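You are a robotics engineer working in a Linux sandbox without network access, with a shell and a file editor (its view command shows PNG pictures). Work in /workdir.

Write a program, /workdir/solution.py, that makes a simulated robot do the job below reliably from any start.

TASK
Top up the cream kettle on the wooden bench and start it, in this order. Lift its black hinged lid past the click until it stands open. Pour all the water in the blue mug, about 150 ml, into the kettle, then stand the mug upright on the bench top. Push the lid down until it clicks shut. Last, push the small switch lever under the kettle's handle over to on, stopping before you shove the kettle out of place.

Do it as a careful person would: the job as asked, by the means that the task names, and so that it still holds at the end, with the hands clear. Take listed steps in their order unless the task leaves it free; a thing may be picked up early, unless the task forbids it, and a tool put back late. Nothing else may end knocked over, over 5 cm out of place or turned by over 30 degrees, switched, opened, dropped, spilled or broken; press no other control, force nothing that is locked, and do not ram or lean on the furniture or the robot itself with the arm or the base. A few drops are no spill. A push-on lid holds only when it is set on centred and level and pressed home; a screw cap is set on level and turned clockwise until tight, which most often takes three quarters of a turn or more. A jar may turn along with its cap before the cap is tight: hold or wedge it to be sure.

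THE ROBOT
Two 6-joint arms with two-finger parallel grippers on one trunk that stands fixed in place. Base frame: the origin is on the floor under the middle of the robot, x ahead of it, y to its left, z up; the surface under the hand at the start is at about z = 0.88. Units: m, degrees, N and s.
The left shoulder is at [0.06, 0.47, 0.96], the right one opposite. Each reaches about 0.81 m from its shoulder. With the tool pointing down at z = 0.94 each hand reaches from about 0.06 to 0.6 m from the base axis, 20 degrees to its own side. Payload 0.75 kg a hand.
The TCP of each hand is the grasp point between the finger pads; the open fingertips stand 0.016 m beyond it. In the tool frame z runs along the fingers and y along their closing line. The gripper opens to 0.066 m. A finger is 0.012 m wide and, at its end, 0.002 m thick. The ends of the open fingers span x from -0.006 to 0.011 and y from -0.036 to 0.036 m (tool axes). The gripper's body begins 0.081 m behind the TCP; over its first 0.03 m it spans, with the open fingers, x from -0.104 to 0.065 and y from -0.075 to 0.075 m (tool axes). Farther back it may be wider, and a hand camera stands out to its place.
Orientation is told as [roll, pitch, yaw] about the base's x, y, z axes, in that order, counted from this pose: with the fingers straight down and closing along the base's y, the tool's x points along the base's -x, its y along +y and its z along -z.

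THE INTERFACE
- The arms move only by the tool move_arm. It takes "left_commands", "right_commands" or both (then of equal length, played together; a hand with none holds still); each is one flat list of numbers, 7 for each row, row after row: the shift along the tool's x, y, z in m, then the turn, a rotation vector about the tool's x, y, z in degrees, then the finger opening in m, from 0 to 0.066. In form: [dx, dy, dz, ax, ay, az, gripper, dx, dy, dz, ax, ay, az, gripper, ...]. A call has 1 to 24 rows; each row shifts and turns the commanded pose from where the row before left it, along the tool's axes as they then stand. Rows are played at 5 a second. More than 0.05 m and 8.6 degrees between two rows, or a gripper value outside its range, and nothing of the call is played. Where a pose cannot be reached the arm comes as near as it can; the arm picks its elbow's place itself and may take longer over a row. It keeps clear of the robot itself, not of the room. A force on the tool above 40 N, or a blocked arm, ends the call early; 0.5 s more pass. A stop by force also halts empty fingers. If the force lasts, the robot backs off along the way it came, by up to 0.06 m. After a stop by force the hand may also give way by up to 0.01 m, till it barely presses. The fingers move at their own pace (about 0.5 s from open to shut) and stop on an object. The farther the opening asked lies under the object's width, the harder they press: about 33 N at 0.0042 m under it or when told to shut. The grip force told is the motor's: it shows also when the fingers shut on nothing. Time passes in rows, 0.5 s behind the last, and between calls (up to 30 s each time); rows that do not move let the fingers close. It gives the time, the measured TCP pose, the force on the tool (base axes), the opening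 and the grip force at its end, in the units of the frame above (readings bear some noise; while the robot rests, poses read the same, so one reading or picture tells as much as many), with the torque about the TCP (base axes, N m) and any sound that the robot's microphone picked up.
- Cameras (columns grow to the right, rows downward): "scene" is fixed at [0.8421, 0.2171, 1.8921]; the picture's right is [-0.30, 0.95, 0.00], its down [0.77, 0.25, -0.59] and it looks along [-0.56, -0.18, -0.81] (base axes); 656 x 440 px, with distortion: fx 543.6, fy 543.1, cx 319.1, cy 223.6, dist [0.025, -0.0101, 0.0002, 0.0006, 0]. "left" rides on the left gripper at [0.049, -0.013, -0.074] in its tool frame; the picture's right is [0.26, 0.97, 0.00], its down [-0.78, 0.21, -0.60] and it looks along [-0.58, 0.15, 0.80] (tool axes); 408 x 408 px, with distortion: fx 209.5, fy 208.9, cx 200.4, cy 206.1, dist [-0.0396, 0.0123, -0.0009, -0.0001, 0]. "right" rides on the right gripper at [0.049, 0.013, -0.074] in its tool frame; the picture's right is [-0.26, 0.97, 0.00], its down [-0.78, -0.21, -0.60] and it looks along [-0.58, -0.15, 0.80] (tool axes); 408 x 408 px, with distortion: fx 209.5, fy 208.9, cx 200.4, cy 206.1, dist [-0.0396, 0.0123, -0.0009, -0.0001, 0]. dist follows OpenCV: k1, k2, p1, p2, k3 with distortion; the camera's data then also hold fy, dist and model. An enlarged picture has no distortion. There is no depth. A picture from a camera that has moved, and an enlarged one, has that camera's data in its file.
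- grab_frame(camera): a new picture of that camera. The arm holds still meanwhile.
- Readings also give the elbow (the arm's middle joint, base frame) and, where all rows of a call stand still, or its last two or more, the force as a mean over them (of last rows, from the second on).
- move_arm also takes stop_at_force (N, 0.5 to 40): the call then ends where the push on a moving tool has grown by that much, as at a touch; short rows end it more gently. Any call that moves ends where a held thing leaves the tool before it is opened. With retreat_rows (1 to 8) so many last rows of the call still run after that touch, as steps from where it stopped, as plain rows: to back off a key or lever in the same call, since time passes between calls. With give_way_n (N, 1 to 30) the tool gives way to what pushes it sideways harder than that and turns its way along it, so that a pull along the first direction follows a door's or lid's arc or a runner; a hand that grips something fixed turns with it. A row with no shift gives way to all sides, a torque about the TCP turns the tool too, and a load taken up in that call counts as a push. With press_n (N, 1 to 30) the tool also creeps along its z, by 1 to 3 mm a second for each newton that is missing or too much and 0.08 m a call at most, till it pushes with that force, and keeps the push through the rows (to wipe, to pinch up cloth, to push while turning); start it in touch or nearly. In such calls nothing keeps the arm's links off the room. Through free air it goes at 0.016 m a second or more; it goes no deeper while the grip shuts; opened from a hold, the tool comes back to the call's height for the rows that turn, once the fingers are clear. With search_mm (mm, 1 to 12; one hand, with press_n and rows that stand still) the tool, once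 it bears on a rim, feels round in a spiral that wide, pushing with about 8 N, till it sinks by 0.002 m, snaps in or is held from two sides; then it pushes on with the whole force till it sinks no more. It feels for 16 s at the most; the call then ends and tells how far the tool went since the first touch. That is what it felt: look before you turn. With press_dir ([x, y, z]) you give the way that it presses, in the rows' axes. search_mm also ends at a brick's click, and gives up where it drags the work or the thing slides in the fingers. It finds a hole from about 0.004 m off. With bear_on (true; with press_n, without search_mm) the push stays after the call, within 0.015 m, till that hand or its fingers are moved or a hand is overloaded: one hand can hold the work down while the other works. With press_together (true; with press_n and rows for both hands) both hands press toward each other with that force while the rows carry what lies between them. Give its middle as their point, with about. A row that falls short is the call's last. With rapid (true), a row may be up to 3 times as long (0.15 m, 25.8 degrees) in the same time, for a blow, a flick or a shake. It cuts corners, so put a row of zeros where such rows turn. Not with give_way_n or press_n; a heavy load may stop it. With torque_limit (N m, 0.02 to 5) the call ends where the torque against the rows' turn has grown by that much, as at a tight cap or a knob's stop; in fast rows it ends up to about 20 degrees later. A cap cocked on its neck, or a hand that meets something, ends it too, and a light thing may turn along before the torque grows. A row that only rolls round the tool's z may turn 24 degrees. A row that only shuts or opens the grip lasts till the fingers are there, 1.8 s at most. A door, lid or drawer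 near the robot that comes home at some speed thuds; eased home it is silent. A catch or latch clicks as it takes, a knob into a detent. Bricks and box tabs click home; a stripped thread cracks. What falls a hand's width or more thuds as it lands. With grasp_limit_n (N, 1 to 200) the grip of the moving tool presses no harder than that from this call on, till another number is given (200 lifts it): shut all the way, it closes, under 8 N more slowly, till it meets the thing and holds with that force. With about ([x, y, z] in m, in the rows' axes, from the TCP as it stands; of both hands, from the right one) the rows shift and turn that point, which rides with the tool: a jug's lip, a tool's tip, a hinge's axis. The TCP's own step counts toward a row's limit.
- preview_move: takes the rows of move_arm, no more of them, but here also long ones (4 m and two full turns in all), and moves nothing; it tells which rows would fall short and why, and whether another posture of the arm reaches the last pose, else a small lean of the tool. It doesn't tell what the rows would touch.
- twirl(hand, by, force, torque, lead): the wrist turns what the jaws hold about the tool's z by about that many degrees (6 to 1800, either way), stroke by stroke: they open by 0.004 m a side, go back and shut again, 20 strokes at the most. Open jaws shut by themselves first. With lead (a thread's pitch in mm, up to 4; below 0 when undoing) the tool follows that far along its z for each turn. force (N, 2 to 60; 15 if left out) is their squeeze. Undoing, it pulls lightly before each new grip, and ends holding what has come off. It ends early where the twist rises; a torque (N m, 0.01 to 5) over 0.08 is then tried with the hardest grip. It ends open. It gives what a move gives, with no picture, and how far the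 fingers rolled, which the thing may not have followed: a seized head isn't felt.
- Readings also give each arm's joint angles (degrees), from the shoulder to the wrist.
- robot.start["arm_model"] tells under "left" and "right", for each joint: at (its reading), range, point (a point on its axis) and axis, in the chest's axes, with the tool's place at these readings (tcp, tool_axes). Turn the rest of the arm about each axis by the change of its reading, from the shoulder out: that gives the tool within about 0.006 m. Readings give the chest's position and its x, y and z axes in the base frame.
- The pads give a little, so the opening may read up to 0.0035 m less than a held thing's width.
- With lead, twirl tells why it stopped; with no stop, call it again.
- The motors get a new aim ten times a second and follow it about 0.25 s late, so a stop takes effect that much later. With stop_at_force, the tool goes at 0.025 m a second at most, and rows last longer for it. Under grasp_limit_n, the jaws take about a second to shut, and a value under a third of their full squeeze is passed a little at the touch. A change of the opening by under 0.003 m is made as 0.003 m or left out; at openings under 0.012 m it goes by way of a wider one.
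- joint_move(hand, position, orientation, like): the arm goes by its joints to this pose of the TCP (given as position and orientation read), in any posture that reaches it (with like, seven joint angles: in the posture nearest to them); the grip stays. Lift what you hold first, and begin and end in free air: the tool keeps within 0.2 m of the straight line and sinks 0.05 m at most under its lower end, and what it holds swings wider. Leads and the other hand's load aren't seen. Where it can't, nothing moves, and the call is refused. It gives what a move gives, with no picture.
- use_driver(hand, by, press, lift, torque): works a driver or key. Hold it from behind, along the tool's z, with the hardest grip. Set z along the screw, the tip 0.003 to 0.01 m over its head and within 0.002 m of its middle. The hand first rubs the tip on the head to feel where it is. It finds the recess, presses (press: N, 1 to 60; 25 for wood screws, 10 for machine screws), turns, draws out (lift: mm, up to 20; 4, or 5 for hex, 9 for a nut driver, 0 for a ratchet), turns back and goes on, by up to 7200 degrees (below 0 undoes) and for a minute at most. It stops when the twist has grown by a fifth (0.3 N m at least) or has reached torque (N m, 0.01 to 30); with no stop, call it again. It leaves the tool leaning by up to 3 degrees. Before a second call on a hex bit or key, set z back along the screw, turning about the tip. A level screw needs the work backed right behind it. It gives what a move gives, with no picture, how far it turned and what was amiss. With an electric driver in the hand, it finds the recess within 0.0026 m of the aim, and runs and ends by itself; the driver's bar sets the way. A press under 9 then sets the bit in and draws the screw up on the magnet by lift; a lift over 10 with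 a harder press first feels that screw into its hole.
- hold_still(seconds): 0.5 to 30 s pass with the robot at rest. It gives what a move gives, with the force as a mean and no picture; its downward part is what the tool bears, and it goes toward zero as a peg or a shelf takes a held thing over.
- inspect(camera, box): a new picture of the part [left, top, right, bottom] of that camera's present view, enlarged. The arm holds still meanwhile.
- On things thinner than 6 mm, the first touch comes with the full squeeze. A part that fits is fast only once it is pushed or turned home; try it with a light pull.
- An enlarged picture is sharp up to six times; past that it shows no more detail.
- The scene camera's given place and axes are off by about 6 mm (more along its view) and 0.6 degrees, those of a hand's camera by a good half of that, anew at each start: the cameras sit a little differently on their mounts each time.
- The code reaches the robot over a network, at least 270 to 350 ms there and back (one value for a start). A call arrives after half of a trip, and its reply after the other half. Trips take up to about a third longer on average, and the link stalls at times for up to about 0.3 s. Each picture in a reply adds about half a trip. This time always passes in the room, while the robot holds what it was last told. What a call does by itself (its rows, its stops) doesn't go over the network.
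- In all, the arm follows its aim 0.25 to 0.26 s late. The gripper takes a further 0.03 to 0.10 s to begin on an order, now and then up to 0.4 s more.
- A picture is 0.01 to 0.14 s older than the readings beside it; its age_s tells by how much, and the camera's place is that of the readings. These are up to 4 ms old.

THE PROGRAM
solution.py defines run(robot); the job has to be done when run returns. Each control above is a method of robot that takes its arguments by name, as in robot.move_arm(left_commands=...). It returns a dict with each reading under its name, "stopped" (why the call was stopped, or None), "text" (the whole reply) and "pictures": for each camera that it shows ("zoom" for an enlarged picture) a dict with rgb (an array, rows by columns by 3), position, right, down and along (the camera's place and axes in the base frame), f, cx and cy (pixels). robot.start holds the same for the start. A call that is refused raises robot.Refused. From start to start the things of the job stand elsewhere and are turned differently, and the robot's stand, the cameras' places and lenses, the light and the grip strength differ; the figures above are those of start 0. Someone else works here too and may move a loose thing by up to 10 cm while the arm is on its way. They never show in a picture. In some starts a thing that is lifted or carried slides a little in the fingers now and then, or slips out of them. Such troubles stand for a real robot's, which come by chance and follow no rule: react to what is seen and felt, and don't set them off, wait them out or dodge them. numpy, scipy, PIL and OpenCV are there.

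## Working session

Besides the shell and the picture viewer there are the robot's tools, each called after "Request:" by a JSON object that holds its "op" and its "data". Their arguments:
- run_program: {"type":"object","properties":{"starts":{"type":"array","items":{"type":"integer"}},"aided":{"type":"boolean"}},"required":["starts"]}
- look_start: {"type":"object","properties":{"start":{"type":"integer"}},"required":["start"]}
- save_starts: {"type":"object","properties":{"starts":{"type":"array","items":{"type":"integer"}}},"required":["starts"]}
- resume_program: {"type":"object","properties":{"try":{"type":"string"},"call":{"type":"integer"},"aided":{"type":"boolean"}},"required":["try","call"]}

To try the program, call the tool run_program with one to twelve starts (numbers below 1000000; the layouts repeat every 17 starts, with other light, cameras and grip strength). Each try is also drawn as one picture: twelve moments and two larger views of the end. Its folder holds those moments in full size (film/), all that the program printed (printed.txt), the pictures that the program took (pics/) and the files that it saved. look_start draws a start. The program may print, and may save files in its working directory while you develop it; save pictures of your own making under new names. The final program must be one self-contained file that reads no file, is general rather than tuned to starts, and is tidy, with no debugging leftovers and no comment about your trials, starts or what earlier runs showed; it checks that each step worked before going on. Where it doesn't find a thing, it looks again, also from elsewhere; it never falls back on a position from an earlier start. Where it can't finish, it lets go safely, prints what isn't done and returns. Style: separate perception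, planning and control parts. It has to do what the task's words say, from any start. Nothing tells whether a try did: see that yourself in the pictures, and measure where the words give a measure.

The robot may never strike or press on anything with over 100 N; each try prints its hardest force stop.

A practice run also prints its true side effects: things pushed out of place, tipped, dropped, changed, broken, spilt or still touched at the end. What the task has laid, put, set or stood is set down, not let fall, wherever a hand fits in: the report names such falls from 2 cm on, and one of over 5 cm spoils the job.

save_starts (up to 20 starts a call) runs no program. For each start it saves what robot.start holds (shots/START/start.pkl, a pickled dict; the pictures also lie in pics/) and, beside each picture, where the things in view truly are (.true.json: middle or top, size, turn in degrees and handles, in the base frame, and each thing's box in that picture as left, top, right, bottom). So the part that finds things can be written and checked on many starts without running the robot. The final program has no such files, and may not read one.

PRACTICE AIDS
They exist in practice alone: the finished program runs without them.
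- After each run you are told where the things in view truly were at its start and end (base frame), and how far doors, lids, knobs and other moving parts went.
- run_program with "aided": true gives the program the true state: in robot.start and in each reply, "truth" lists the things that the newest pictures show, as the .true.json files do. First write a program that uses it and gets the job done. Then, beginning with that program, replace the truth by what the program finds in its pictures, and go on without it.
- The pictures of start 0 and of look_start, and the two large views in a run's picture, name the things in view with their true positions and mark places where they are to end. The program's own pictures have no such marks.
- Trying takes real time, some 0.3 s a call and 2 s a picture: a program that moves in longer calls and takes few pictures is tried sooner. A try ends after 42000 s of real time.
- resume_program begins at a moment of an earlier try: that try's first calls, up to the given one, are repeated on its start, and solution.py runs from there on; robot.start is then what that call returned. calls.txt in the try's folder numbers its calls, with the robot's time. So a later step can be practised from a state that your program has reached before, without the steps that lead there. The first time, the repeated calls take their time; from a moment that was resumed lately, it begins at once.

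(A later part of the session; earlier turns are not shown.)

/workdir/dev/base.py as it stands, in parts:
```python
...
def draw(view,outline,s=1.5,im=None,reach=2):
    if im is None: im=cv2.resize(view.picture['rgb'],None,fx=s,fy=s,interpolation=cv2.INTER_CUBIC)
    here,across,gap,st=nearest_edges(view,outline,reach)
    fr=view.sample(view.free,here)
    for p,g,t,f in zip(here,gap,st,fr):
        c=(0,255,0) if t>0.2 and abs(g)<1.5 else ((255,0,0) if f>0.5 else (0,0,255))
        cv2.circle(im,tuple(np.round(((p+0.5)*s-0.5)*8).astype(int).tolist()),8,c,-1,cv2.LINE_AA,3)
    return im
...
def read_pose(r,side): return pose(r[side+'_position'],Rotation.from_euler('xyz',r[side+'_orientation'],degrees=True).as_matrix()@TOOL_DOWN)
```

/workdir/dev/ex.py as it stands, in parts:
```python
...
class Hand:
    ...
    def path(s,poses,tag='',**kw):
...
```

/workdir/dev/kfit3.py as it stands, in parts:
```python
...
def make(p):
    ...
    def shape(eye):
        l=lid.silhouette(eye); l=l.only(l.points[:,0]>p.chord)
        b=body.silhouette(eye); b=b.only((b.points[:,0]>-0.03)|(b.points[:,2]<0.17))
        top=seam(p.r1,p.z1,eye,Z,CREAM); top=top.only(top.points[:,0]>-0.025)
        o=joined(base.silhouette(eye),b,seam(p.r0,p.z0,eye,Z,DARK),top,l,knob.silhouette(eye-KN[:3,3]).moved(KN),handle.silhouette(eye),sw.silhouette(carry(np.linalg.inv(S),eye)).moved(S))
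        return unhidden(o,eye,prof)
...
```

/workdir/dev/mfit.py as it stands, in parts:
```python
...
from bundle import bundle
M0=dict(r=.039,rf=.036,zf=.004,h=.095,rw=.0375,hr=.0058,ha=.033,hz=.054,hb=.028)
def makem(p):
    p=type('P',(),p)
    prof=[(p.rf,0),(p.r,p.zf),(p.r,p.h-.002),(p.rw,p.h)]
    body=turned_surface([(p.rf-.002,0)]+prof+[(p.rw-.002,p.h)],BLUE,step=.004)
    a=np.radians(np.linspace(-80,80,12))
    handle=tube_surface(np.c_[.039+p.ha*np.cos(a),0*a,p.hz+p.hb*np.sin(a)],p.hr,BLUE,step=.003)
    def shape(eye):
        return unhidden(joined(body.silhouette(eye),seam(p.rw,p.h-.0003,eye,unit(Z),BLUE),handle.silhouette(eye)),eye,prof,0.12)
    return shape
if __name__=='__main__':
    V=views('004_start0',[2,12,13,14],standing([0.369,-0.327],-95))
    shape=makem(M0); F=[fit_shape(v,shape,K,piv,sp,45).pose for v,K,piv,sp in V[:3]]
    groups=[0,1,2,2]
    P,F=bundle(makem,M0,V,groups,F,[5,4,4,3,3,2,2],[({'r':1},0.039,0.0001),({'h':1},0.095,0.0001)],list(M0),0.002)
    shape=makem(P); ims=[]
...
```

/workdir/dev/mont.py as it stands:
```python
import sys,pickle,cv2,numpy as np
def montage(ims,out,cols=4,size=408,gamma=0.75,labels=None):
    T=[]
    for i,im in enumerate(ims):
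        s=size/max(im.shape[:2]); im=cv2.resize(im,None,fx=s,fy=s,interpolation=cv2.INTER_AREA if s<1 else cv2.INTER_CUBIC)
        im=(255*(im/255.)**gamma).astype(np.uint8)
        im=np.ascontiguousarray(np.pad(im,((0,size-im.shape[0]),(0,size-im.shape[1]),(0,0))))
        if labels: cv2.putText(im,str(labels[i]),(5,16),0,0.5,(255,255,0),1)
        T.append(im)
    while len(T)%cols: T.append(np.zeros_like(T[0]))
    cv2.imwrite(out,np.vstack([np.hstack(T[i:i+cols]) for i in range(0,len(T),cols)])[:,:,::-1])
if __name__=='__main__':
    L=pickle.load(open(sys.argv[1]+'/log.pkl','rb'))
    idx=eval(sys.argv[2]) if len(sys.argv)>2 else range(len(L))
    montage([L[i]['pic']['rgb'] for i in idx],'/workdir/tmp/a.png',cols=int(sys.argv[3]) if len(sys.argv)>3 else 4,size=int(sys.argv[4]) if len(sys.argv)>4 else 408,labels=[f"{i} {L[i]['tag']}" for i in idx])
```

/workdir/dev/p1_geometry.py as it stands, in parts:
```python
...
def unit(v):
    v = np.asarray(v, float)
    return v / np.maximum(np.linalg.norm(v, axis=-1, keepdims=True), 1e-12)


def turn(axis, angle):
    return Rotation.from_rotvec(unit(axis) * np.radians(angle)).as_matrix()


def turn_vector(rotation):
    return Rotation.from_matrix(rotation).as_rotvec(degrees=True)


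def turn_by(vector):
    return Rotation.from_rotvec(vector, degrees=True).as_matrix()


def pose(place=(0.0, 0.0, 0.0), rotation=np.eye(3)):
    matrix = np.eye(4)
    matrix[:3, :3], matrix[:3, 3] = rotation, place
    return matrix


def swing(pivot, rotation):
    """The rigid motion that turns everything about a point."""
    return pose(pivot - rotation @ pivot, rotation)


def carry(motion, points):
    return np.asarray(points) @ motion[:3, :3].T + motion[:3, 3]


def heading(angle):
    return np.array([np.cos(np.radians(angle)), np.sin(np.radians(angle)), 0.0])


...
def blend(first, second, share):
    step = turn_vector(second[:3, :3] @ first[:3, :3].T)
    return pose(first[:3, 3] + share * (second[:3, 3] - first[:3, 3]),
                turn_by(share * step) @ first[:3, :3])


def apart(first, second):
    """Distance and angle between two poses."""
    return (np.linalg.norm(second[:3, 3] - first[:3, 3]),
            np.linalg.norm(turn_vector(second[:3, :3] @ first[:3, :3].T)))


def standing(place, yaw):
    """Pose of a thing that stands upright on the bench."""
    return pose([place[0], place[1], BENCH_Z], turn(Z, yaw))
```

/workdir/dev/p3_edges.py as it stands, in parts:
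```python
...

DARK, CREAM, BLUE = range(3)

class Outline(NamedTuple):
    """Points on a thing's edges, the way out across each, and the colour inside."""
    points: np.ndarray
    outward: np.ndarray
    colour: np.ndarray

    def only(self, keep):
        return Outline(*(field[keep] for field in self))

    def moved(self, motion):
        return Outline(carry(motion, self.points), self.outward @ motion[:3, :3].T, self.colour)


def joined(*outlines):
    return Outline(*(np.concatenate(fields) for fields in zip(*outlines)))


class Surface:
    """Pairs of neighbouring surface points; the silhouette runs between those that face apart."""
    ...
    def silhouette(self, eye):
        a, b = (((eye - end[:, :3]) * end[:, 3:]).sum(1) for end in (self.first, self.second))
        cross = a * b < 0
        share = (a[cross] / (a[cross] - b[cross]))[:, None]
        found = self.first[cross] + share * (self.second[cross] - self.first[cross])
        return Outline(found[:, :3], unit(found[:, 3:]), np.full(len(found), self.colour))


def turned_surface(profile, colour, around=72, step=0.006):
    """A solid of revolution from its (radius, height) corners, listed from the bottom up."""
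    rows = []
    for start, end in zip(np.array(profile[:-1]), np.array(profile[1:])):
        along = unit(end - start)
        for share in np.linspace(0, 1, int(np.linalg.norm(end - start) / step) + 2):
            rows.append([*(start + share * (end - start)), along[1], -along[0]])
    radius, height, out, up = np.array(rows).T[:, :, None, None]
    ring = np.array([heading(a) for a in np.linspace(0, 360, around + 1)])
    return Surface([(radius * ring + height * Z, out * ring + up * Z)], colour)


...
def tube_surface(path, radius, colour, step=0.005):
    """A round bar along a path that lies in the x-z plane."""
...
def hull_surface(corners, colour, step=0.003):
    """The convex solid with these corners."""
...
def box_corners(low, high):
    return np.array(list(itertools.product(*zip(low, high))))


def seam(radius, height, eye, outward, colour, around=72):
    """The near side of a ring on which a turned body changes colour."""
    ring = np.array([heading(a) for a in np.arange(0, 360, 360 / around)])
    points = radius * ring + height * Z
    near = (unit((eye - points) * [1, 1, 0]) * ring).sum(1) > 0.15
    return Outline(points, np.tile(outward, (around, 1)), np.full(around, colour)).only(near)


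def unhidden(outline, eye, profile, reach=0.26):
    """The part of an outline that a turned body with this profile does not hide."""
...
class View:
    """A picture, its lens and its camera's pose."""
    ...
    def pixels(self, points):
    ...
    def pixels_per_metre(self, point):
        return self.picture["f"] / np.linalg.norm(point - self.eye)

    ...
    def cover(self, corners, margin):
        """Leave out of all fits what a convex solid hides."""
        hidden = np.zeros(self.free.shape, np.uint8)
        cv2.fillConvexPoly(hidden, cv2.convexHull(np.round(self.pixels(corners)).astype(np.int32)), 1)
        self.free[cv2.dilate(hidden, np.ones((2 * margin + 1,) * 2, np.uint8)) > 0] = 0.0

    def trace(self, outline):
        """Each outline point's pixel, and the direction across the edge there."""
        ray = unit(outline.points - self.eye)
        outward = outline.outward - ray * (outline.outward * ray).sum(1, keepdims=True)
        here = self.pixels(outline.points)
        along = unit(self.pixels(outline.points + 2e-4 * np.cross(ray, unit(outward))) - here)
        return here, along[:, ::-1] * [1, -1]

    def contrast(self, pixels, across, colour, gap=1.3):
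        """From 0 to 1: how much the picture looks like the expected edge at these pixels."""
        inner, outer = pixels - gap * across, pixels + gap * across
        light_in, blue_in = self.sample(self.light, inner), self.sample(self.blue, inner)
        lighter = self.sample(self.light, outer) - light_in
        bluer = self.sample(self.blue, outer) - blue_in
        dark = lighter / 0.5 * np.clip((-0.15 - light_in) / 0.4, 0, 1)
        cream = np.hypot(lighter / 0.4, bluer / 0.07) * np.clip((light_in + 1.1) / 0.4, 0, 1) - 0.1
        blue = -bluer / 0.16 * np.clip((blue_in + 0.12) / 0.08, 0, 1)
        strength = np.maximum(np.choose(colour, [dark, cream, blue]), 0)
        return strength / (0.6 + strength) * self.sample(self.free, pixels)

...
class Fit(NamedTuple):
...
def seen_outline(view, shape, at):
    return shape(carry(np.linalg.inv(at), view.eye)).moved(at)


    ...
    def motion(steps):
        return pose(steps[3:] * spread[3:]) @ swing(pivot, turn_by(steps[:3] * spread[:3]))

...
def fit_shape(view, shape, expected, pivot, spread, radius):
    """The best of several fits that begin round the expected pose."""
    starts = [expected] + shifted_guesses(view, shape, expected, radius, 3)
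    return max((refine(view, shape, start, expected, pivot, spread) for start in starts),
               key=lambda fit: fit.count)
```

View /workdir/tmp/a.png

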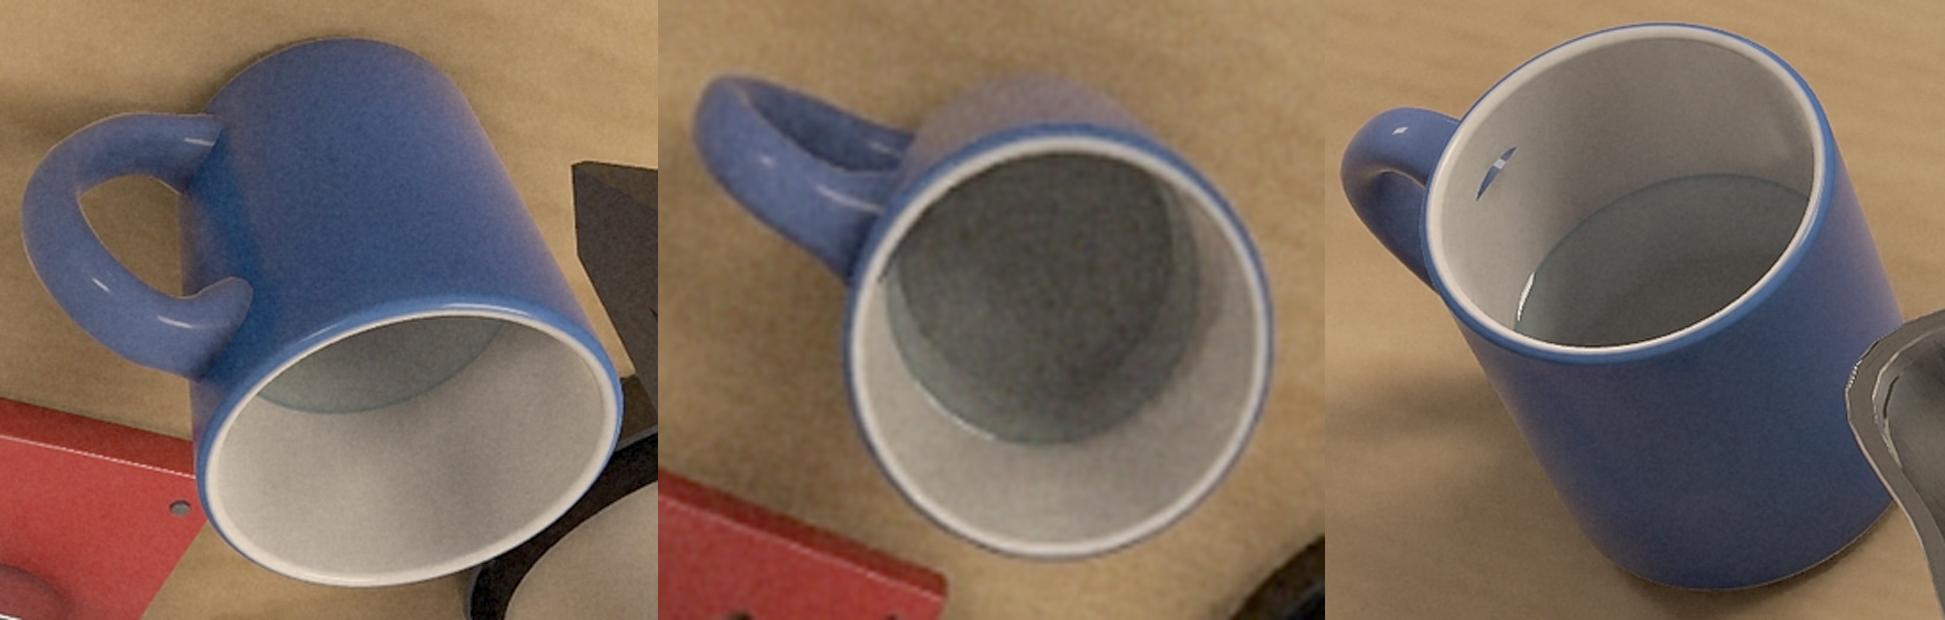

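```bash
cd /workdir/dev && python3 - <<'EOF'
s=open('p3_edges.py').read()
s=s.replace("DARK, CREAM, BLUE = range(3)","DARK, CREAM, BLUE, WHITE = range(4)")
s=s.replace("""        blue = -bluer / 0.16 * np.clip((blue_in + 0.12) / 0.08, 0, 1)
        strength = np.maximum(np.choose(colour, [dark, cream, blue]), 0)
""","""        blue = (lighter / 1.0 - bluer / 0.16) * np.clip((blue_in + 0.14) / 0.08, 0, 1)
        white = -lighter / 0.35 * np.clip((blue_in + 0.14) / 0.06, 0, 1) * np.clip((light_in + 0.9) / 0.4, 0, 1)
        strength = np.maximum(np.choose(colour, [dark, cream, blue, white]), 0)
""")
s=s.replace('''def seam(radius, height, eye, outward, colour, around=72):
    """The near side of a ring on which a turned body changes colour."""
    ring = np.array([heading(a) for a in np.arange(0, 360, 360 / around)])
    points = radius * ring + height * Z
    near = (unit((eye - points) * [1, 1, 0]) * ring).sum(1) > 0.15
    return Outline(points, np.tile(outward, (around, 1)), np.full(around, colour)).only(near)
''','''def ring(radius, height, colour, around=72):
    """A level circle with the colour inside it."""
    out = np.array([heading(a) for a in np.arange(0, 360, 360 / around)])
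    return Outline(radius * out + height * Z, out, np.full(around, colour))


def seam(radius, height, colour, eye):
    """The near side of a circle round a turned body, with the colour below it."""
    circle = ring(radius, height, colour)
    near = (unit((eye - circle.points) * [1, 1, 0]) * circle.outward).sum(1) > 0.15
    return circle._replace(outward=np.tile(Z, (len(near), 1))).only(near)
''')
s=s.replace('''        ray = unit(outline.points - self.eye)
        outward = outline.outward - ray * (outline.outward * ray).sum(1, keepdims=True)
        here = self.pixels(outline.points)
        along = unit(self.pixels(outline.points + 2e-4 * np.cross(ray, unit(outward))) - here)
        return here, along[:, ::-1] * [1, -1]
''','''        here = self.pixels(outline.points)
        across = unit(self.pixels(outline.points + 2e-4 * outline.along) - here)[:, ::-1] * [1, -1]
        outward = self.pixels(outline.points + 2e-4 * outline.outward) - here
        return here, across * np.sign((across * outward).sum(1, keepdims=True))
''')
s=s.replace('''    """Points on a thing's edges, the way out across each, and the colour inside."""
    points: np.ndarray
    outward: np.ndarray
''','''    """Points on a thing's edges, the ways along and out across each, and the colour inside."""
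    points: np.ndarray
    along: np.ndarray
    outward: np.ndarray
''')
s=s.replace('''        return Outline(carry(motion, self.points), self.outward @ motion[:3, :3].T, self.colour)''','''        back = motion[:3, :3].T
        return Outline(carry(motion, self.points), self.along @ back, self.outward @ back, self.colour)''')
s=s.replace('''        return Outline(found[:, :3], unit(found[:, 3:]), np.full(len(found), self.colour))''','''        points, normals = found[:, :3], unit(found[:, 3:])
        return Outline(points, unit(np.cross(points - eye, normals)), normals,
                       np.full(len(points), self.colour))''')
s=s.replace("return Outline(radius * out + height * Z, out, np.full(around, colour))","return Outline(radius * out + height * Z, np.cross(Z, out), out, np.full(around, colour))")
s=s.replace('''    ring = np.array([heading(a) for a in np.linspace(0, 360, around + 1)])
    return Surface([(radius * ring + height * Z, out * ring + up * Z)], colour)''','''    spokes = np.array([heading(a) for a in np.linspace(0, 360, around + 1)])
    return Surface([(radius * spokes + height * Z, out * spokes + up * Z)], colour)''')
open('p3_edges.py','w').write(s)
for f in ['kfit3.py']:
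    s=open(f).read()
    s=s.replace("seam(p.r1,p.z1,eye,Z,CREAM)","seam(p.r1,p.z1,CREAM,eye)").replace("seam(p.r0,p.z0,eye,Z,DARK)","seam(p.r0,p.z0,DARK,eye)")
    open(f,'w').write(s)
s=open('mfit.py').read()
s=s.replace("seam(p.rw,p.h-.0003,eye,unit(Z),BLUE)","ring(p.rw,p.h,WHITE)").replace("standing([0.369,-0.327],-95)","standing([0.3707,-0.308],-95)").replace("prof=[(p.rf,0),(p.r,p.zf),(p.r,p.h-.002),(p.rw,p.h)]","prof=[(p.rf,p.z0),(p.r2,p.zf),(p.r,p.h-.002),(p.rw,p.h)]").replace("[(p.rf-.002,0)]+prof+[(p.rw-.002,p.h)]","[(p.rf-.002,p.z0)]+prof[:3]+[(p.r-.001,p.h-.0005)]").replace("M0=dict(r=.039,rf=.036,zf=.004,","M0=dict(r=.039,r2=.039,z0=.001,rf=.036,zf=.005,").replace("rw=.0375,hr=.0058","rw=.037,hr=.0068")
s=s.replace("({'h':1},0.095,0.0001)]","({'h':1},0.095,0.0001),({'z0':1},0.001,0.0005)]")
open('mfit.py','w').write(s)
EOF
python3 kfit3.py | tail -7; python3 mfit.py | tail -6
```

```text
{'rb': 0.0885, 'hb': 0.022, 'r0': 0.0778, 'z0': 0.0316, 'ra': 0.0745, 'rb2': 0.0676, 'r1': 0.0591, 'z1': 0.2086, 'rl': 0.059, 'zl': 0.2143, 'hl': 0.0094, 'chord': -0.04, 'kx': -0.0129, 'kr': 0.0116, 'kz0': 0.2326, 'kz1': 0.2423, 'ks': 0.0068, 'hr': 0.0112, 'hx': 0.1297, 'hx2': 0.1203, 'hz0': 0.0535, 'hz0b': 0.0648, 'hz1': 0.1939, 'hz1b': 0.1967, 'hc': 0.0294, 'sx0': 0.0978, 'sx1': 0.1247, 'sw': 0.0111, 'sz0': 0.034, 'sz1': 0.042}
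[[0.0798, 0.0535], [0.101, 0.0583], [0.1134, 0.063], [0.122, 0.0705], [0.1267, 0.0809], [0.1276, 0.0941], [0.1224, 0.1674], [0.1196, 0.1801], [0.1134, 0.189], [0.1039, 0.1941], [0.0909, 0.1953], [0.0631, 0.1939]]
[3.1653 2.5904 3.1066] [-0.0069 -0.0047  0.0013]
[1.6886 3.7299 0.9507] [-0.0059 -0.0075 -0.0023]
[ 2.2166  2.3937 -0.1551] [-0.0079 -0.0051 -0.0033]
[5.4409 0.1224 3.2353] [-0.0017 -0.0049  0.0068]
[-4.2515  1.375   1.4417] [-0.006   0.0066 -0.0141]
2 0.3123835772275816
{'r': 0.039, 'r2': 0.0368, 'z0': 0.0013, 'rf': 0.0357, 'zf': 0.0041, 'h': 0.095, 'rw': 0.0375, 'hr': 0.0064, 'ha': 0.0322, 'hz': 0.0518, 'hb': 0.0296}
[ 0.6483 -0.7952  0.0515] [-0.0038  0.0006 -0.021 ]
[ 1.2311  5.8604 -0.9545] [0.0066 0.0126 0.0017]
[ 4.6747 -0.1527 -2.2161] [-0.0033  0.0092  0.0024]
[ 4.6747 -0.1527 -2.2161] [-0.0033  0.0092  0.0024]
```

View /workdir/tmp/a.png

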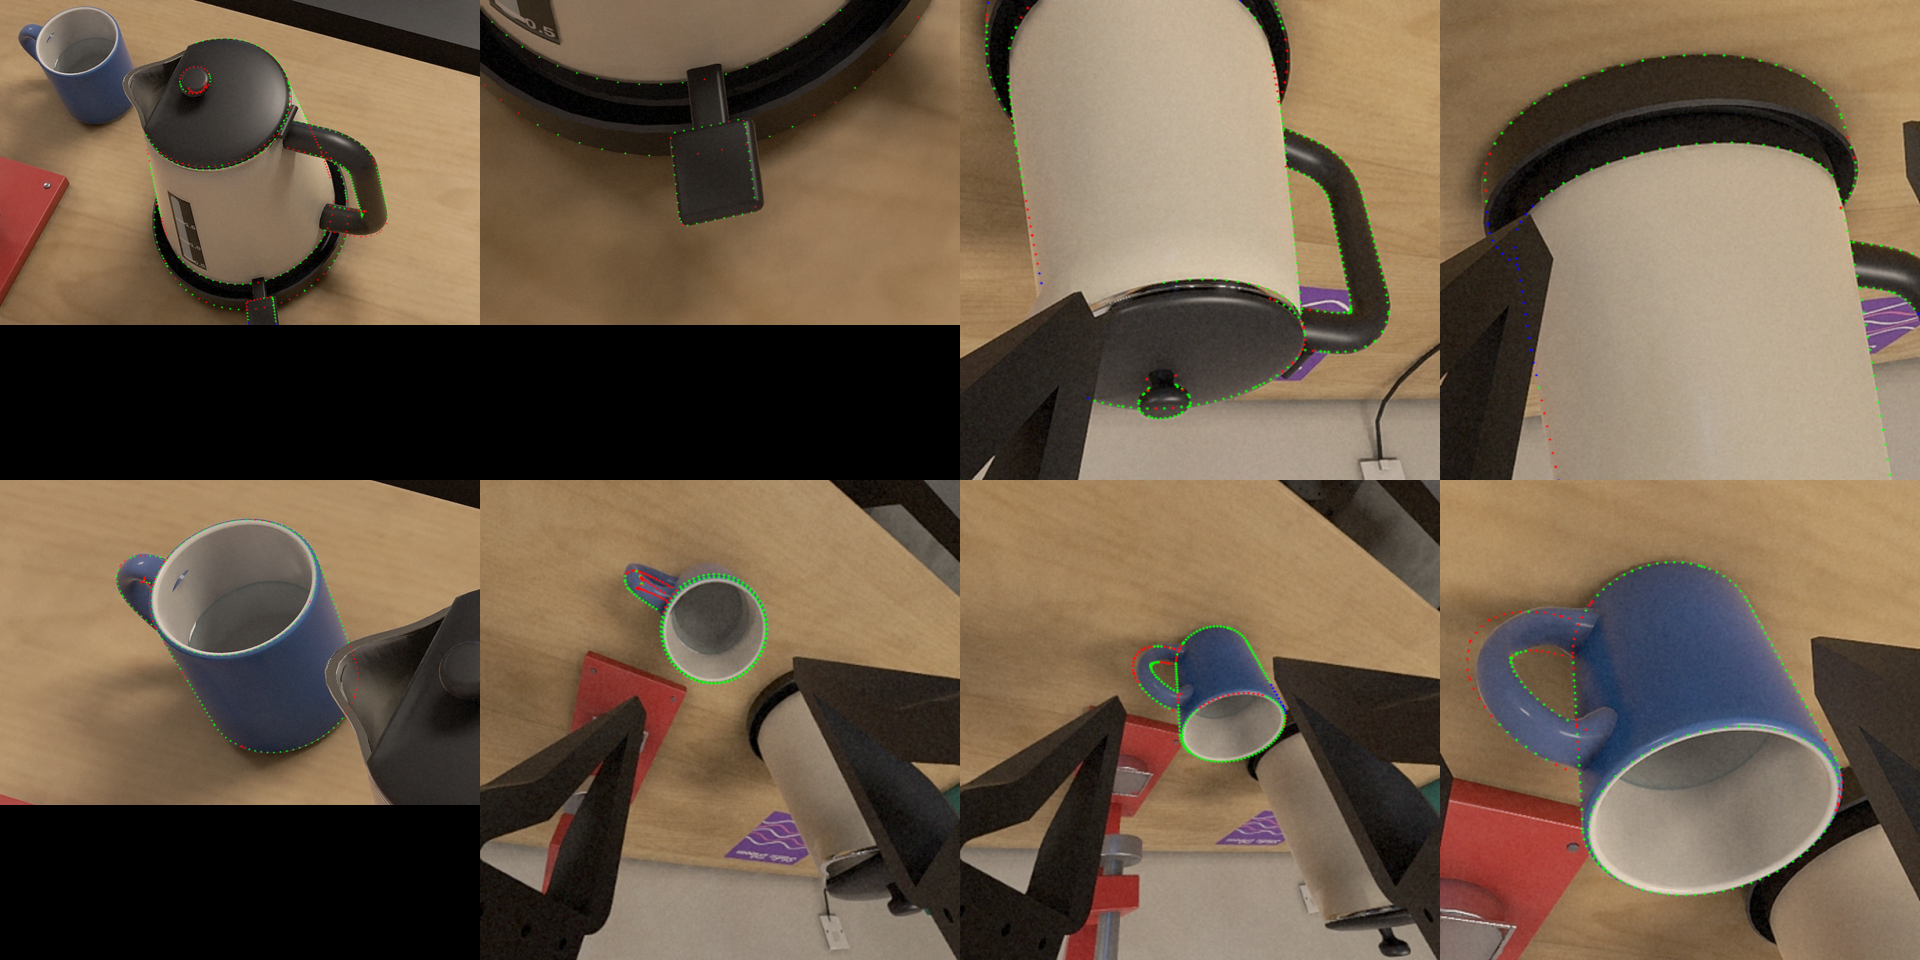

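```bash
cd /workdir/dev && cat > p4_shapes.py <<'EOF'
# ---------------------------------------------------------------------------
# Perception: the shapes of the things. Each has its origin on the bench under
# its axis, z up and x toward its handle.
# ---------------------------------------------------------------------------

KETTLE_WALL = [(0.0778, 0.0316), (0.0745, 0.08), (0.0676, 0.14), (0.0591, 0.2086)]
KETTLE_BASE = [(0.0865, 0.0), (0.0885, 0.0), (0.0885, 0.022), (0.0865, 0.022)]
KETTLE_PROFILE = KETTLE_BASE[1:3] + [(0.0778, 0.0221)] + KETTLE_WALL + [(0.0591, 0.212)]
KETTLE_RIM_HEIGHT = 0.212
KETTLE_HANDLE = [(x, 0.0, z) for x, z in (
    (0.0798, 0.0535), (0.101, 0.0583), (0.1134, 0.063), (0.122, 0.0705), (0.1267, 0.0809),
    (0.1276, 0.0941), (0.1224, 0.1674), (0.1196, 0.1801), (0.1134, 0.189), (0.1039, 0.1941),
    (0.0909, 0.1953), (0.0631, 0.1939))]
LID_PROFILE = [(0.057, 0.2113), (0.059, 0.2133), (0.059, 0.2153), (0.055, 0.2173),
               (0.04, 0.2209), (0.02, 0.223), (0.002, 0.2237)]
LID_FRONT = -0.040
LID_HINGE = np.array([0.062, 0.0, 0.215])
LID_OPEN = 82.0
KNOB = np.array([-0.013, 0.0, 0.238])
KNOB_PROFILE = [(0.0058, 0.2247), (0.0058, 0.2306), (0.0096, 0.2336), (0.0116, 0.2366),
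                (0.0116, 0.2393), (0.0086, 0.2418), (0.001, 0.2423)]
SWITCH_BEARING = -60.0
SWITCH_PIVOT = np.array([0.0726, 0.0, 0.038])
SWITCH_PADDLE = box_corners((0.0978, -0.0111, 0.034), (0.1247, 0.0111, 0.042))
SWITCH_ON = 14.0

MUG_PROFILE = [(0.0357, 0.0013), (0.0368, 0.0041), (0.039, 0.093), (0.038, 0.0945)]
MUG_HEIGHT = 0.095
MUG_RIM_RADIUS = 0.0375
MUG_HANDLE = [(0.039 + 0.0315 * np.cos(a), 0.0, 0.052 + 0.029 * np.sin(a))
              for a in np.radians(np.linspace(-80, 80, 12))]

FINGER = np.array([(x, y, z) for z, xs, ys in ((0.016, (-0.0004, 0.0091), (0.0, 0.0019)),
                                               (-0.045, (-0.0219, 0.0216), (0.0058, 0.0279)))
                   for x in xs for y in ys])
FINGER_ROOT = np.array([(x, y, z) for x, z in ((-0.029, -0.066), (0.03, -0.05), (0.032, -0.056), (0.029, -0.066))
                        for y in (0.0075, 0.031)])

SURFACES = {
    "base": turned_surface(KETTLE_BASE, DARK),
    "wall": turned_surface(KETTLE_WALL, CREAM),
    "handle": tube_surface(KETTLE_HANDLE, 0.0112, DARK),
    "lid": turned_surface([(0.002, 0.2112)] + LID_PROFILE, DARK, step=1.0),
    "knob": turned_surface(KNOB_PROFILE, DARK, around=24),
    "paddle": hull_surface(SWITCH_PADDLE, DARK),
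    "mug": turned_surface([(0.0337, 0.0013)] + MUG_PROFILE, BLUE, step=0.004),
    "mug handle": tube_surface(MUG_HANDLE, 0.0062, BLUE, step=0.003),
}


def part_outline(name, placing, eye):
    return SURFACES[name].silhouette(carry(np.linalg.inv(placing), eye)).moved(placing)


def lid_placing(angle):
    return swing(LID_HINGE, turn(Y, angle))


def switch_placing(angle):
    return pose(rotation=turn(Z, SWITCH_BEARING)) @ swing(SWITCH_PIVOT, turn(Y, angle))


def lid_outline(angle, eye):
    placing = lid_placing(angle)
    disc = SURFACES["lid"].silhouette(carry(np.linalg.inv(placing), eye))
    disc = disc.only(disc.points[:, 0] > LID_FRONT).moved(placing)
    return joined(disc, part_outline("knob", placing @ pose(KNOB * X), eye))


def switch_outline(angle, eye):
    return unhidden(part_outline("paddle", switch_placing(angle), eye), eye, KETTLE_PROFILE)


def kettle_outline(eye, lid=0.0, switch=0.0):
    """The kettle's edges; lid or switch is None where its angle isn't known."""
    wall = SURFACES["wall"].silhouette(eye)
    top = seam(*KETTLE_WALL[-1], CREAM, eye)
    parts = [SURFACES["base"].silhouette(eye), SURFACES["handle"].silhouette(eye),
             seam(*KETTLE_WALL[0], DARK, eye), top.only(top.points[:, 0] > -0.025),
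             wall.only((wall.points[:, 0] > -0.03) | (wall.points[:, 2] < 0.17))]
    if lid is not None:
        parts.append(lid_outline(lid, eye))
    if switch is not None:
        parts.append(switch_outline(switch, eye))
    return unhidden(joined(*parts), eye, KETTLE_PROFILE)


def mug_outline(eye):
    body = SURFACES["mug"].silhouette(eye)
    if eye[2] < MUG_HEIGHT + 0.005:
        return body
    return joined(body, ring(MUG_RIM_RADIUS, MUG_HEIGHT, WHITE))


def finger_corners(corners, opening):
    return [(corners + Y * opening / 2) * [1, side, 1] for side in (1, -1)]


def fingers_outline(eye, opening=0.066):
    edges = joined(*(hull_surface(finger, DARK).silhouette(eye) for finger in finger_corners(FINGER, opening)))
    return edges.only(edges.points[:, 2] > -0.03)
EOF
cat > lab.py <<'EOF'
"""experiment harness"""
from base import *
exec(open('/workdir/dev/p4_shapes.py').read())
from functools import partial
LOG=[]; MOVES=[]
inv=np.linalg.inv
def truth(r): return {t['name']:t for t in r['truth']}
def save(): pickle.dump(LOG,open('log.pkl','wb')); pickle.dump(MOVES,open('moves.pkl','wb'))
def true_kettle(T): 
    k=T['kettle']; return standing(np.array(k['centre'])-0.031*heading(k['yaw']),k['yaw'])
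def true_mug(T): 
    k=T['mug']; return standing(np.array(k['centre'])-0.019*heading(k['yaw']),k['yaw'])
class Hand:
    def __init__(s,robot,side):
        s.robot=robot; s.side=side; s.g=0.066; s.last=robot.start
        s.cmd=read_pose(robot.start,side); s.dp=np.zeros(3); s.dR=np.eye(3); s.bias=np.zeros(6)
        v=View(robot.start['pictures'][side]); s.mount=inv(s.cmd)@v.camera
        f=fit_shape(v,fingers_outline,s.cmd,v.eye,[.3,.3,.3,.003,.003,.003],15)
        s.true_mount=inv(f.pose)@v.camera; print(side,'mount',f.support,s.true_mount[:3,3])
    @property
    def read(s): return read_pose(s.last,s.side)
    def to_true(s,T): return pose(T[:3,3]+s.dp,s.dR@T[:3,:3])
    def to_read(s,T): return pose(T[:3,3]-s.dp,s.dR.T@T[:3,:3])
    @property
    def now(s): return s.to_true(s.read)
    def play(s,poses,tag='',**kw):
        rows=[]
        for T in poses:
            d=inv(s.cmd)@T; rows.append([*d[:3,3],*turn_vector(d[:3,:3]),s.g]); s.cmd=T
        for i in range(0,len(rows),24):
            r=s.robot.move_arm(**{s.side+'_commands':[float(x) for row in rows[i:i+24] for x in row]},**kw)
            if r['stopped']: break
        s.last=r; m=s.read
        extra=[l for l in r['text'].split('\n') if not l.startswith(('left_','right_','chest','clock','right joints','left joints'))]
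        MOVES.append(dict(side=s.side,poses=poses,read=m,q=r[s.side+'_joint angles'],F=r[s.side+'_ft_force'],tq=r[s.side+'_wrist_torque'],stopped=r['stopped'],tag=tag))
        if tag or extra or r['stopped']: print(tag,r['clock'],'at',np.round(s.now[:3,3],3),'lag',np.round((m-s.cmd)[:3,3]*1000,1),'F',np.round(r[s.side+'_ft_force']).astype(int),'q',np.round(r[s.side+'_joint angles']).astype(int)[[0,1,3,4,5,6]],'g',r[s.side+'_grip_width'],r[s.side+'_grip_force'],r['stopped'] or '',*extra)
        if r['stopped']: s.cmd=m; s.bias[:]=0
        return r
    def go(s,T,step=0.03,deg=7,tag='',learn=0,**kw):
        R=s.to_read(T); C=pose(R[:3,3]+s.bias[:3],turn_by(s.bias[3:])@R[:3,:3])
        d,a=apart(s.cmd,C); n=int(max(1,np.ceil(d/step),np.ceil(a/deg)))
        r=s.play([blend(s.cmd,C,t) for t in np.arange(1,n+1)/n],tag,**kw)
        m=s.read; s.err=np.r_[R[:3,3]-m[:3,3],turn_vector(R[:3,:3]@m[:3,:3].T)]
        s.bias=s.bias+learn*s.err
        return r
    def reach(s,T,tol=0.0015,tag='',**kw):
        E=[]
        for i in range(6):
            r=s.go(T,learn=0.8,**kw); E.append(round(np.linalg.norm(s.err[:3])*1000,1))
            if np.linalg.norm(s.err[:3])<tol or r['stopped']: break
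        print('reach',tag,np.array(E),'bias',s.bias[:3]*1000,'q',np.round(r[s.side+'_joint angles']).astype(int)[[0,1,3,4,5,6]]); return r
    def grip(s,g,**kw):
        s.g=g; return s.play([s.cmd]*2,'grip',**kw)
    def view(s,tag='',box=None):
        r=s.robot.inspect(camera=s.side,box=box) if box else s.robot.grab_frame(camera=s.side)
        pic=r['pictures']['zoom' if box else s.side]; s.truth=truth(r) if 'truth' in r else {}
        v=View(pic); rd=v.camera@inv(s.mount); T=s.to_true(rd); v.camera=T@s.true_mount; g=s.last[s.side+'_grip_width']
        for f in finger_corners(np.r_[FINGER,FINGER_ROOT],g): v.cover(carry(T,f),int(3*pic['f']/209))
        v.tool=T; v.read=rd
        LOG.append(dict(tag=tag,side=s.side,pic=pic,camera=v.camera,tool=T,read=rd,g=g,truth=s.truth,q=s.last[s.side+'_joint angles']))
        return v
    def sight(s,shape,at,tag='',spread=(4,4,4,.015,.015,.015),radius=45):
        v=s.view(tag); f=fit_shape(v,shape,at,v.tool[:3,3],spread,radius)
        T=at@inv(f.pose)@v.tool; s.dp=T[:3,3]-v.read[:3,3]; s.dR=T[:3,:3]@v.read[:3,:3].T
        print('sight',tag,round(f.support,2),f.count,'dp',s.dp*1000,'dR',turn_vector(s.dR))
        LOG[-1].update(drawn=draw(v,seen_outline(v,shape,f.pose)),fit=f.pose,at=at); return v
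def scene(robot,P,rad,tag=''):
    v=View(robot.start['pictures']['scene']); c=v.pixels(P); h=rad*v.pixels_per_metre(P)
    r=robot.inspect(camera='scene',box=[int(max(0,c[0]-h)),int(max(0,c[1]-h)),int(min(656,c[0]+h)),int(min(440,c[1]+h))])
    LOG.append(dict(tag=tag,side='scene',pic=r['pictures']['zoom'],truth=truth(r))); return truth(r)
EOF
sed -i "s/montage(\[L\[i\]\['pic'\]\['rgb'\] for i in idx\]/montage([L[i].get('drawn',L[i]['pic']['rgb']) for i in idx]/" mont.py
cat > /workdir/solution.py <<'EOF'
import sys; sys.path.insert(0,'/workdir/dev')
from lab import *
def run(robot):
    K=true_kettle(truth(robot.start)); h=Hand(robot,'right')
    knob=carry(K,KNOB); PAD=np.array([0.004,0,0.008])
    def at(p,R,back=0): return pose(p-R@(PAD+Z*back),R)
    h.go(pose([0.3,-0.35,1.22],aim(30,70)),tag='up')
    h.go(at(knob+Z*0.02,aim(40,55),0.10),tag='a'); h.sight(kettle_outline,K,'far')
    R=aim(40,35)
    h.reach(at(knob+Z*0.005,R,0.06)); h.sight(kettle_outline,K,'mid',radius=15)
    h.reach(at(knob,R,0.035)); h.sight(kettle_outline,K,'near',(2,2,2,.005,.005,.005),radius=9)
    h.reach(at(knob,R,0),step=0.01); h.sight(kettle_outline,K,'on',(2,2,2,.005,.005,.005),radius=9)
    h.reach(at(knob,R,0),step=0.01)
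    h.grip(0.0); h.view('gripped')
    def lid(tag):
        T=scene(robot,carry(K,[0,0,0.24]),0.12,tag); print('   LID',T['kettle lid']['now'],T['kettle']['centre'],T['kettle']['tilt'],T['kettle']['yaw'])
    for a in [3,6,9,12,16,20,25,30]:
        h.go(at(carry(K@lid_placing(a),KNOB),aim(40,35-a/3)),step=0.003,tag=f'lid{a}',learn=0.3)
        if a in (6,12,20,30): lid(f'{a}')
    h.grip(0.045); lid('released')
    h.go(h.now@pose([0,0,-0.05]),tag='back'); robot.hold_still(seconds=3); lid('later')
    save()
EOF
```

```text
(no output)
```

Request:
{"op": "run_program", "data": {"starts": [0], "aided": true}}

```text
start 0: the program ran to its end; ended at 46 s after 41 calls; force stops 0; side effects: none; picture: runs/006_start0/film.png
truly, at the start (base frame, m): kettle lid middle [0.449, -0.105, 1.095], turned to -0.0 degrees (shut 0.0, open 82.0); mug middle [0.369, -0.327, 0.927], turned -95.0 degrees; kettle middle [0.45, -0.077, 0.994], turned 90.0 degrees; merchandise bench top [0.615, -0.4, 0.88], turned -90.0 degrees; kettle switch middle [0.547, -0.053, 0.918], turned to -0.0 degrees (shut 0.0, open 14.0); heat press heat knob middle [0.4, 0.427, 0.932], turned to 0.0 degrees (shut 0.0, open 270.0); badge press ram middle [0.565, -0.35, 1.027], slid to -0.0 (shut 0.0, open 0.078); heat press lid middle [0.579, 0.65, 1.217], turned to 55.0 degrees (shut -1.0, open 55.0); badge press lever middle [0.621, -0.35, 1.255], turned to -0.0 degrees (shut 0.0, open 60.0); badge blank middle [0.35, -0.688, 0.882], turned -90.0 degrees; badge blank middle [0.44, -0.688, 0.882], turned -90.0 degrees
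truly, at the end (base frame, m): kettle lid middle [0.454, -0.123, 1.099], turned to -0.0 degrees (shut 0.0, open 82.0); mug middle [0.369, -0.327, 0.927], turned -95.0 degrees; kettle middle [0.458, -0.102, 0.996], turned 86.0 degrees; merchandise bench top [0.615, -0.4, 0.88], turned -90.0 degrees; kettle switch middle [0.557, -0.089, 0.921], turned to 0.0 degrees (shut 0.0, open 14.0); heat press heat knob middle [0.4, 0.427, 0.932], turned to 0.0 degrees (shut 0.0, open 270.0); badge press lever middle [0.621, -0.35, 1.255], turned to -0.0 degrees (shut 0.0, open 60.0); badge press ram middle [0.565, -0.35, 1.027], slid to -0.0 (shut 0.0, open 0.078); kettle base middle [0.451, -0.11, 0.891], turned 89.0 degrees; heat press lid middle [0.579, 0.65, 1.217], turned to 55.0 degrees (shut -1.0, open 55.0)
truly, parts that move: kettle lid turns from 0 (shut) to 82 (open) degrees: -0 at the start, -0 to 0.2 on the way, -0 at the end; kettle switch turns from 0 (shut) to 14 (open) degrees: -0 at the start, -0 to -0 on the way, 0 at the end; heat press heat knob turns from 0 (shut) to 270 (open) degrees: 0 at the start, 0 to 0 on the way, 0 at the end; badge press ram slides from 0 (shut) to 78 (open) mm: -0 at the start, -0 to -0 on the way, -0 at the end; heat press lid turns from -1 (shut) to 55 (open) degrees: 55 at the start, 55 to 55 on the way, 55 at the end; badge press lever turns from 0 (shut) to 60 (open) degrees: -0 at the start, -0 to -0 on the way, -0 at the end; heat press power switch turns from -12 (shut) to 12 (open) degrees: -12 at the start, -12 to -12 on the way, -12 at the end
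right mount 0.96153843 [ 0.0523  0.0134 -0.0757]
up 2.1 at [ 0.3   -0.348  1.215] lag [ 0.2  2.3 -4.8] F [ 1  2 -6] q [ 26 -22  83   1 100  -3] g 0.0659 0.1 
a 4.5 at [ 0.4   -0.158  1.226] lag [-5.4  0.2 -2.9] F [-11 -12 -14] q [44  4 58 -2 83  3] g 0.0659 0.1 
sight far 0.69 154 dp [-1.5104 -1.9831  5.8401] dR [3.6049 1.1705 3.3594]
reach  [13.1  1.7  1.4] bias [-2.806  -5.3126 10.0152] q [ 46  -9  97 -15  40  14]
sight mid 0.81 128 dp [ 1.787  -5.8882  3.8863] dR [3.5439 1.2854 1.0776]
reach  [12.4  2.5  1.4] bias [2.8446 2.0196 4.545 ] q [ 46  -5  96 -13  36  11]
sight near 0.69 104 dp [ 2.0973 -6.4551  5.4354] dR [3.1232 1.5676 0.4204]
reach  [2.8 1.7 1.8 2.4 2.8 4.1] bias [-1.6823 -2.8561  9.3282] q [ 45   1  94 -11  32  10]
sight on 0.71 83 dp [ 2.5671 -7.3651  5.8854] dR [2.9467 1.6354 0.271 ]
reach  [3.6 3.8 3.2 0.8] bias [-3.0571 -2.448  17.3436] q [ 45   0  94 -12  32  11]
grip 25.4 at [ 0.447 -0.124  1.127] lag [  2.7   2.7 -16.5] F [6 4 0] q [ 45   0  94 -12  32  11] g 0.0224 32.7 
lid3 27.1 at [ 0.447 -0.124  1.127] lag [  3.    1.  -19.9] F [8 6 0] q [ 45   0  94 -12  32  11] g 0.0224 33.0 
lid6 28.3 at [ 0.446 -0.122  1.128] lag [  3.    0.7 -23.7] F [ 6  6 -1] q [ 45   0  94 -12  31  11] g 0.0224 32.8 
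   LID 0.1 [0.45, -0.077, 0.994] 0 90.0
lid9 29.9 at [ 0.446 -0.12   1.129] lag [  2.3   1.1 -28.3] F [ 4  2 -2] q [ 46   0  94 -14  30  13] g 0.0224 32.8 
lid12 31.3 at [ 0.446 -0.117  1.132] lag [  2.7   2.3 -30.9] F [ 5  8 -6] q [ 46   0  95 -15  29  14] g 0.0224 33.1 
   LID 0.1 [0.449, -0.077, 0.996] 3 90.0
lid16 33.2 at [ 0.447 -0.113  1.137] lag [  3.2   3.4 -33.3] F [ 7  8 -5] q [ 46   0  95 -16  28  15] g 0.0224 33.0 
lid20 34.7 at [ 0.448 -0.111  1.14 ] lag [  4.7   2.8 -36.7] F [ 4  2 -8] q [ 46   0  95 -17  26  16] g 0.0224 33.0 
   LID 0.2 [0.455, -0.088, 1.0] 10 89.0
lid25 36.5 at [ 0.446 -0.107  1.144] lag [  3.9   2.7 -41.3] F [ -3  -4 -19] q [ 47   0  95 -18  25  17] g 0.0224 32.8 
lid30 38.1 at [ 0.446 -0.102  1.151] lag [  3.8   3.4 -42.1] F [ -2  -5 -17] q [ 48   0  95 -22  24  22] g 0.0224 33.5 
   LID 0.2 [0.456, -0.08, 1.01] 11 88.0
grip 40.0 at [ 0.444 -0.101  1.171] lag [  1.8   4.4 -22.4] F [ 0  2 -7] q [ 48  -1  94 -22  22  21] g 0.0454 0.0 
   LID -0.0 [0.458, -0.102, 0.996] 4 86.0
back 41.6 at [ 0.408 -0.128  1.216] lag [  2.5   6.  -10.3] F [ 9 12  6] q [ 49 -10  98 -24  25  22] g 0.0454 0.1 
   LID -0.0 [0.458, -0.102, 0.996] 4 86.0
```

```bash
cd /workdir; python3 dev/mont.py runs/006_start0 "range(11)" 4 440
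```

```text
(no output)
```

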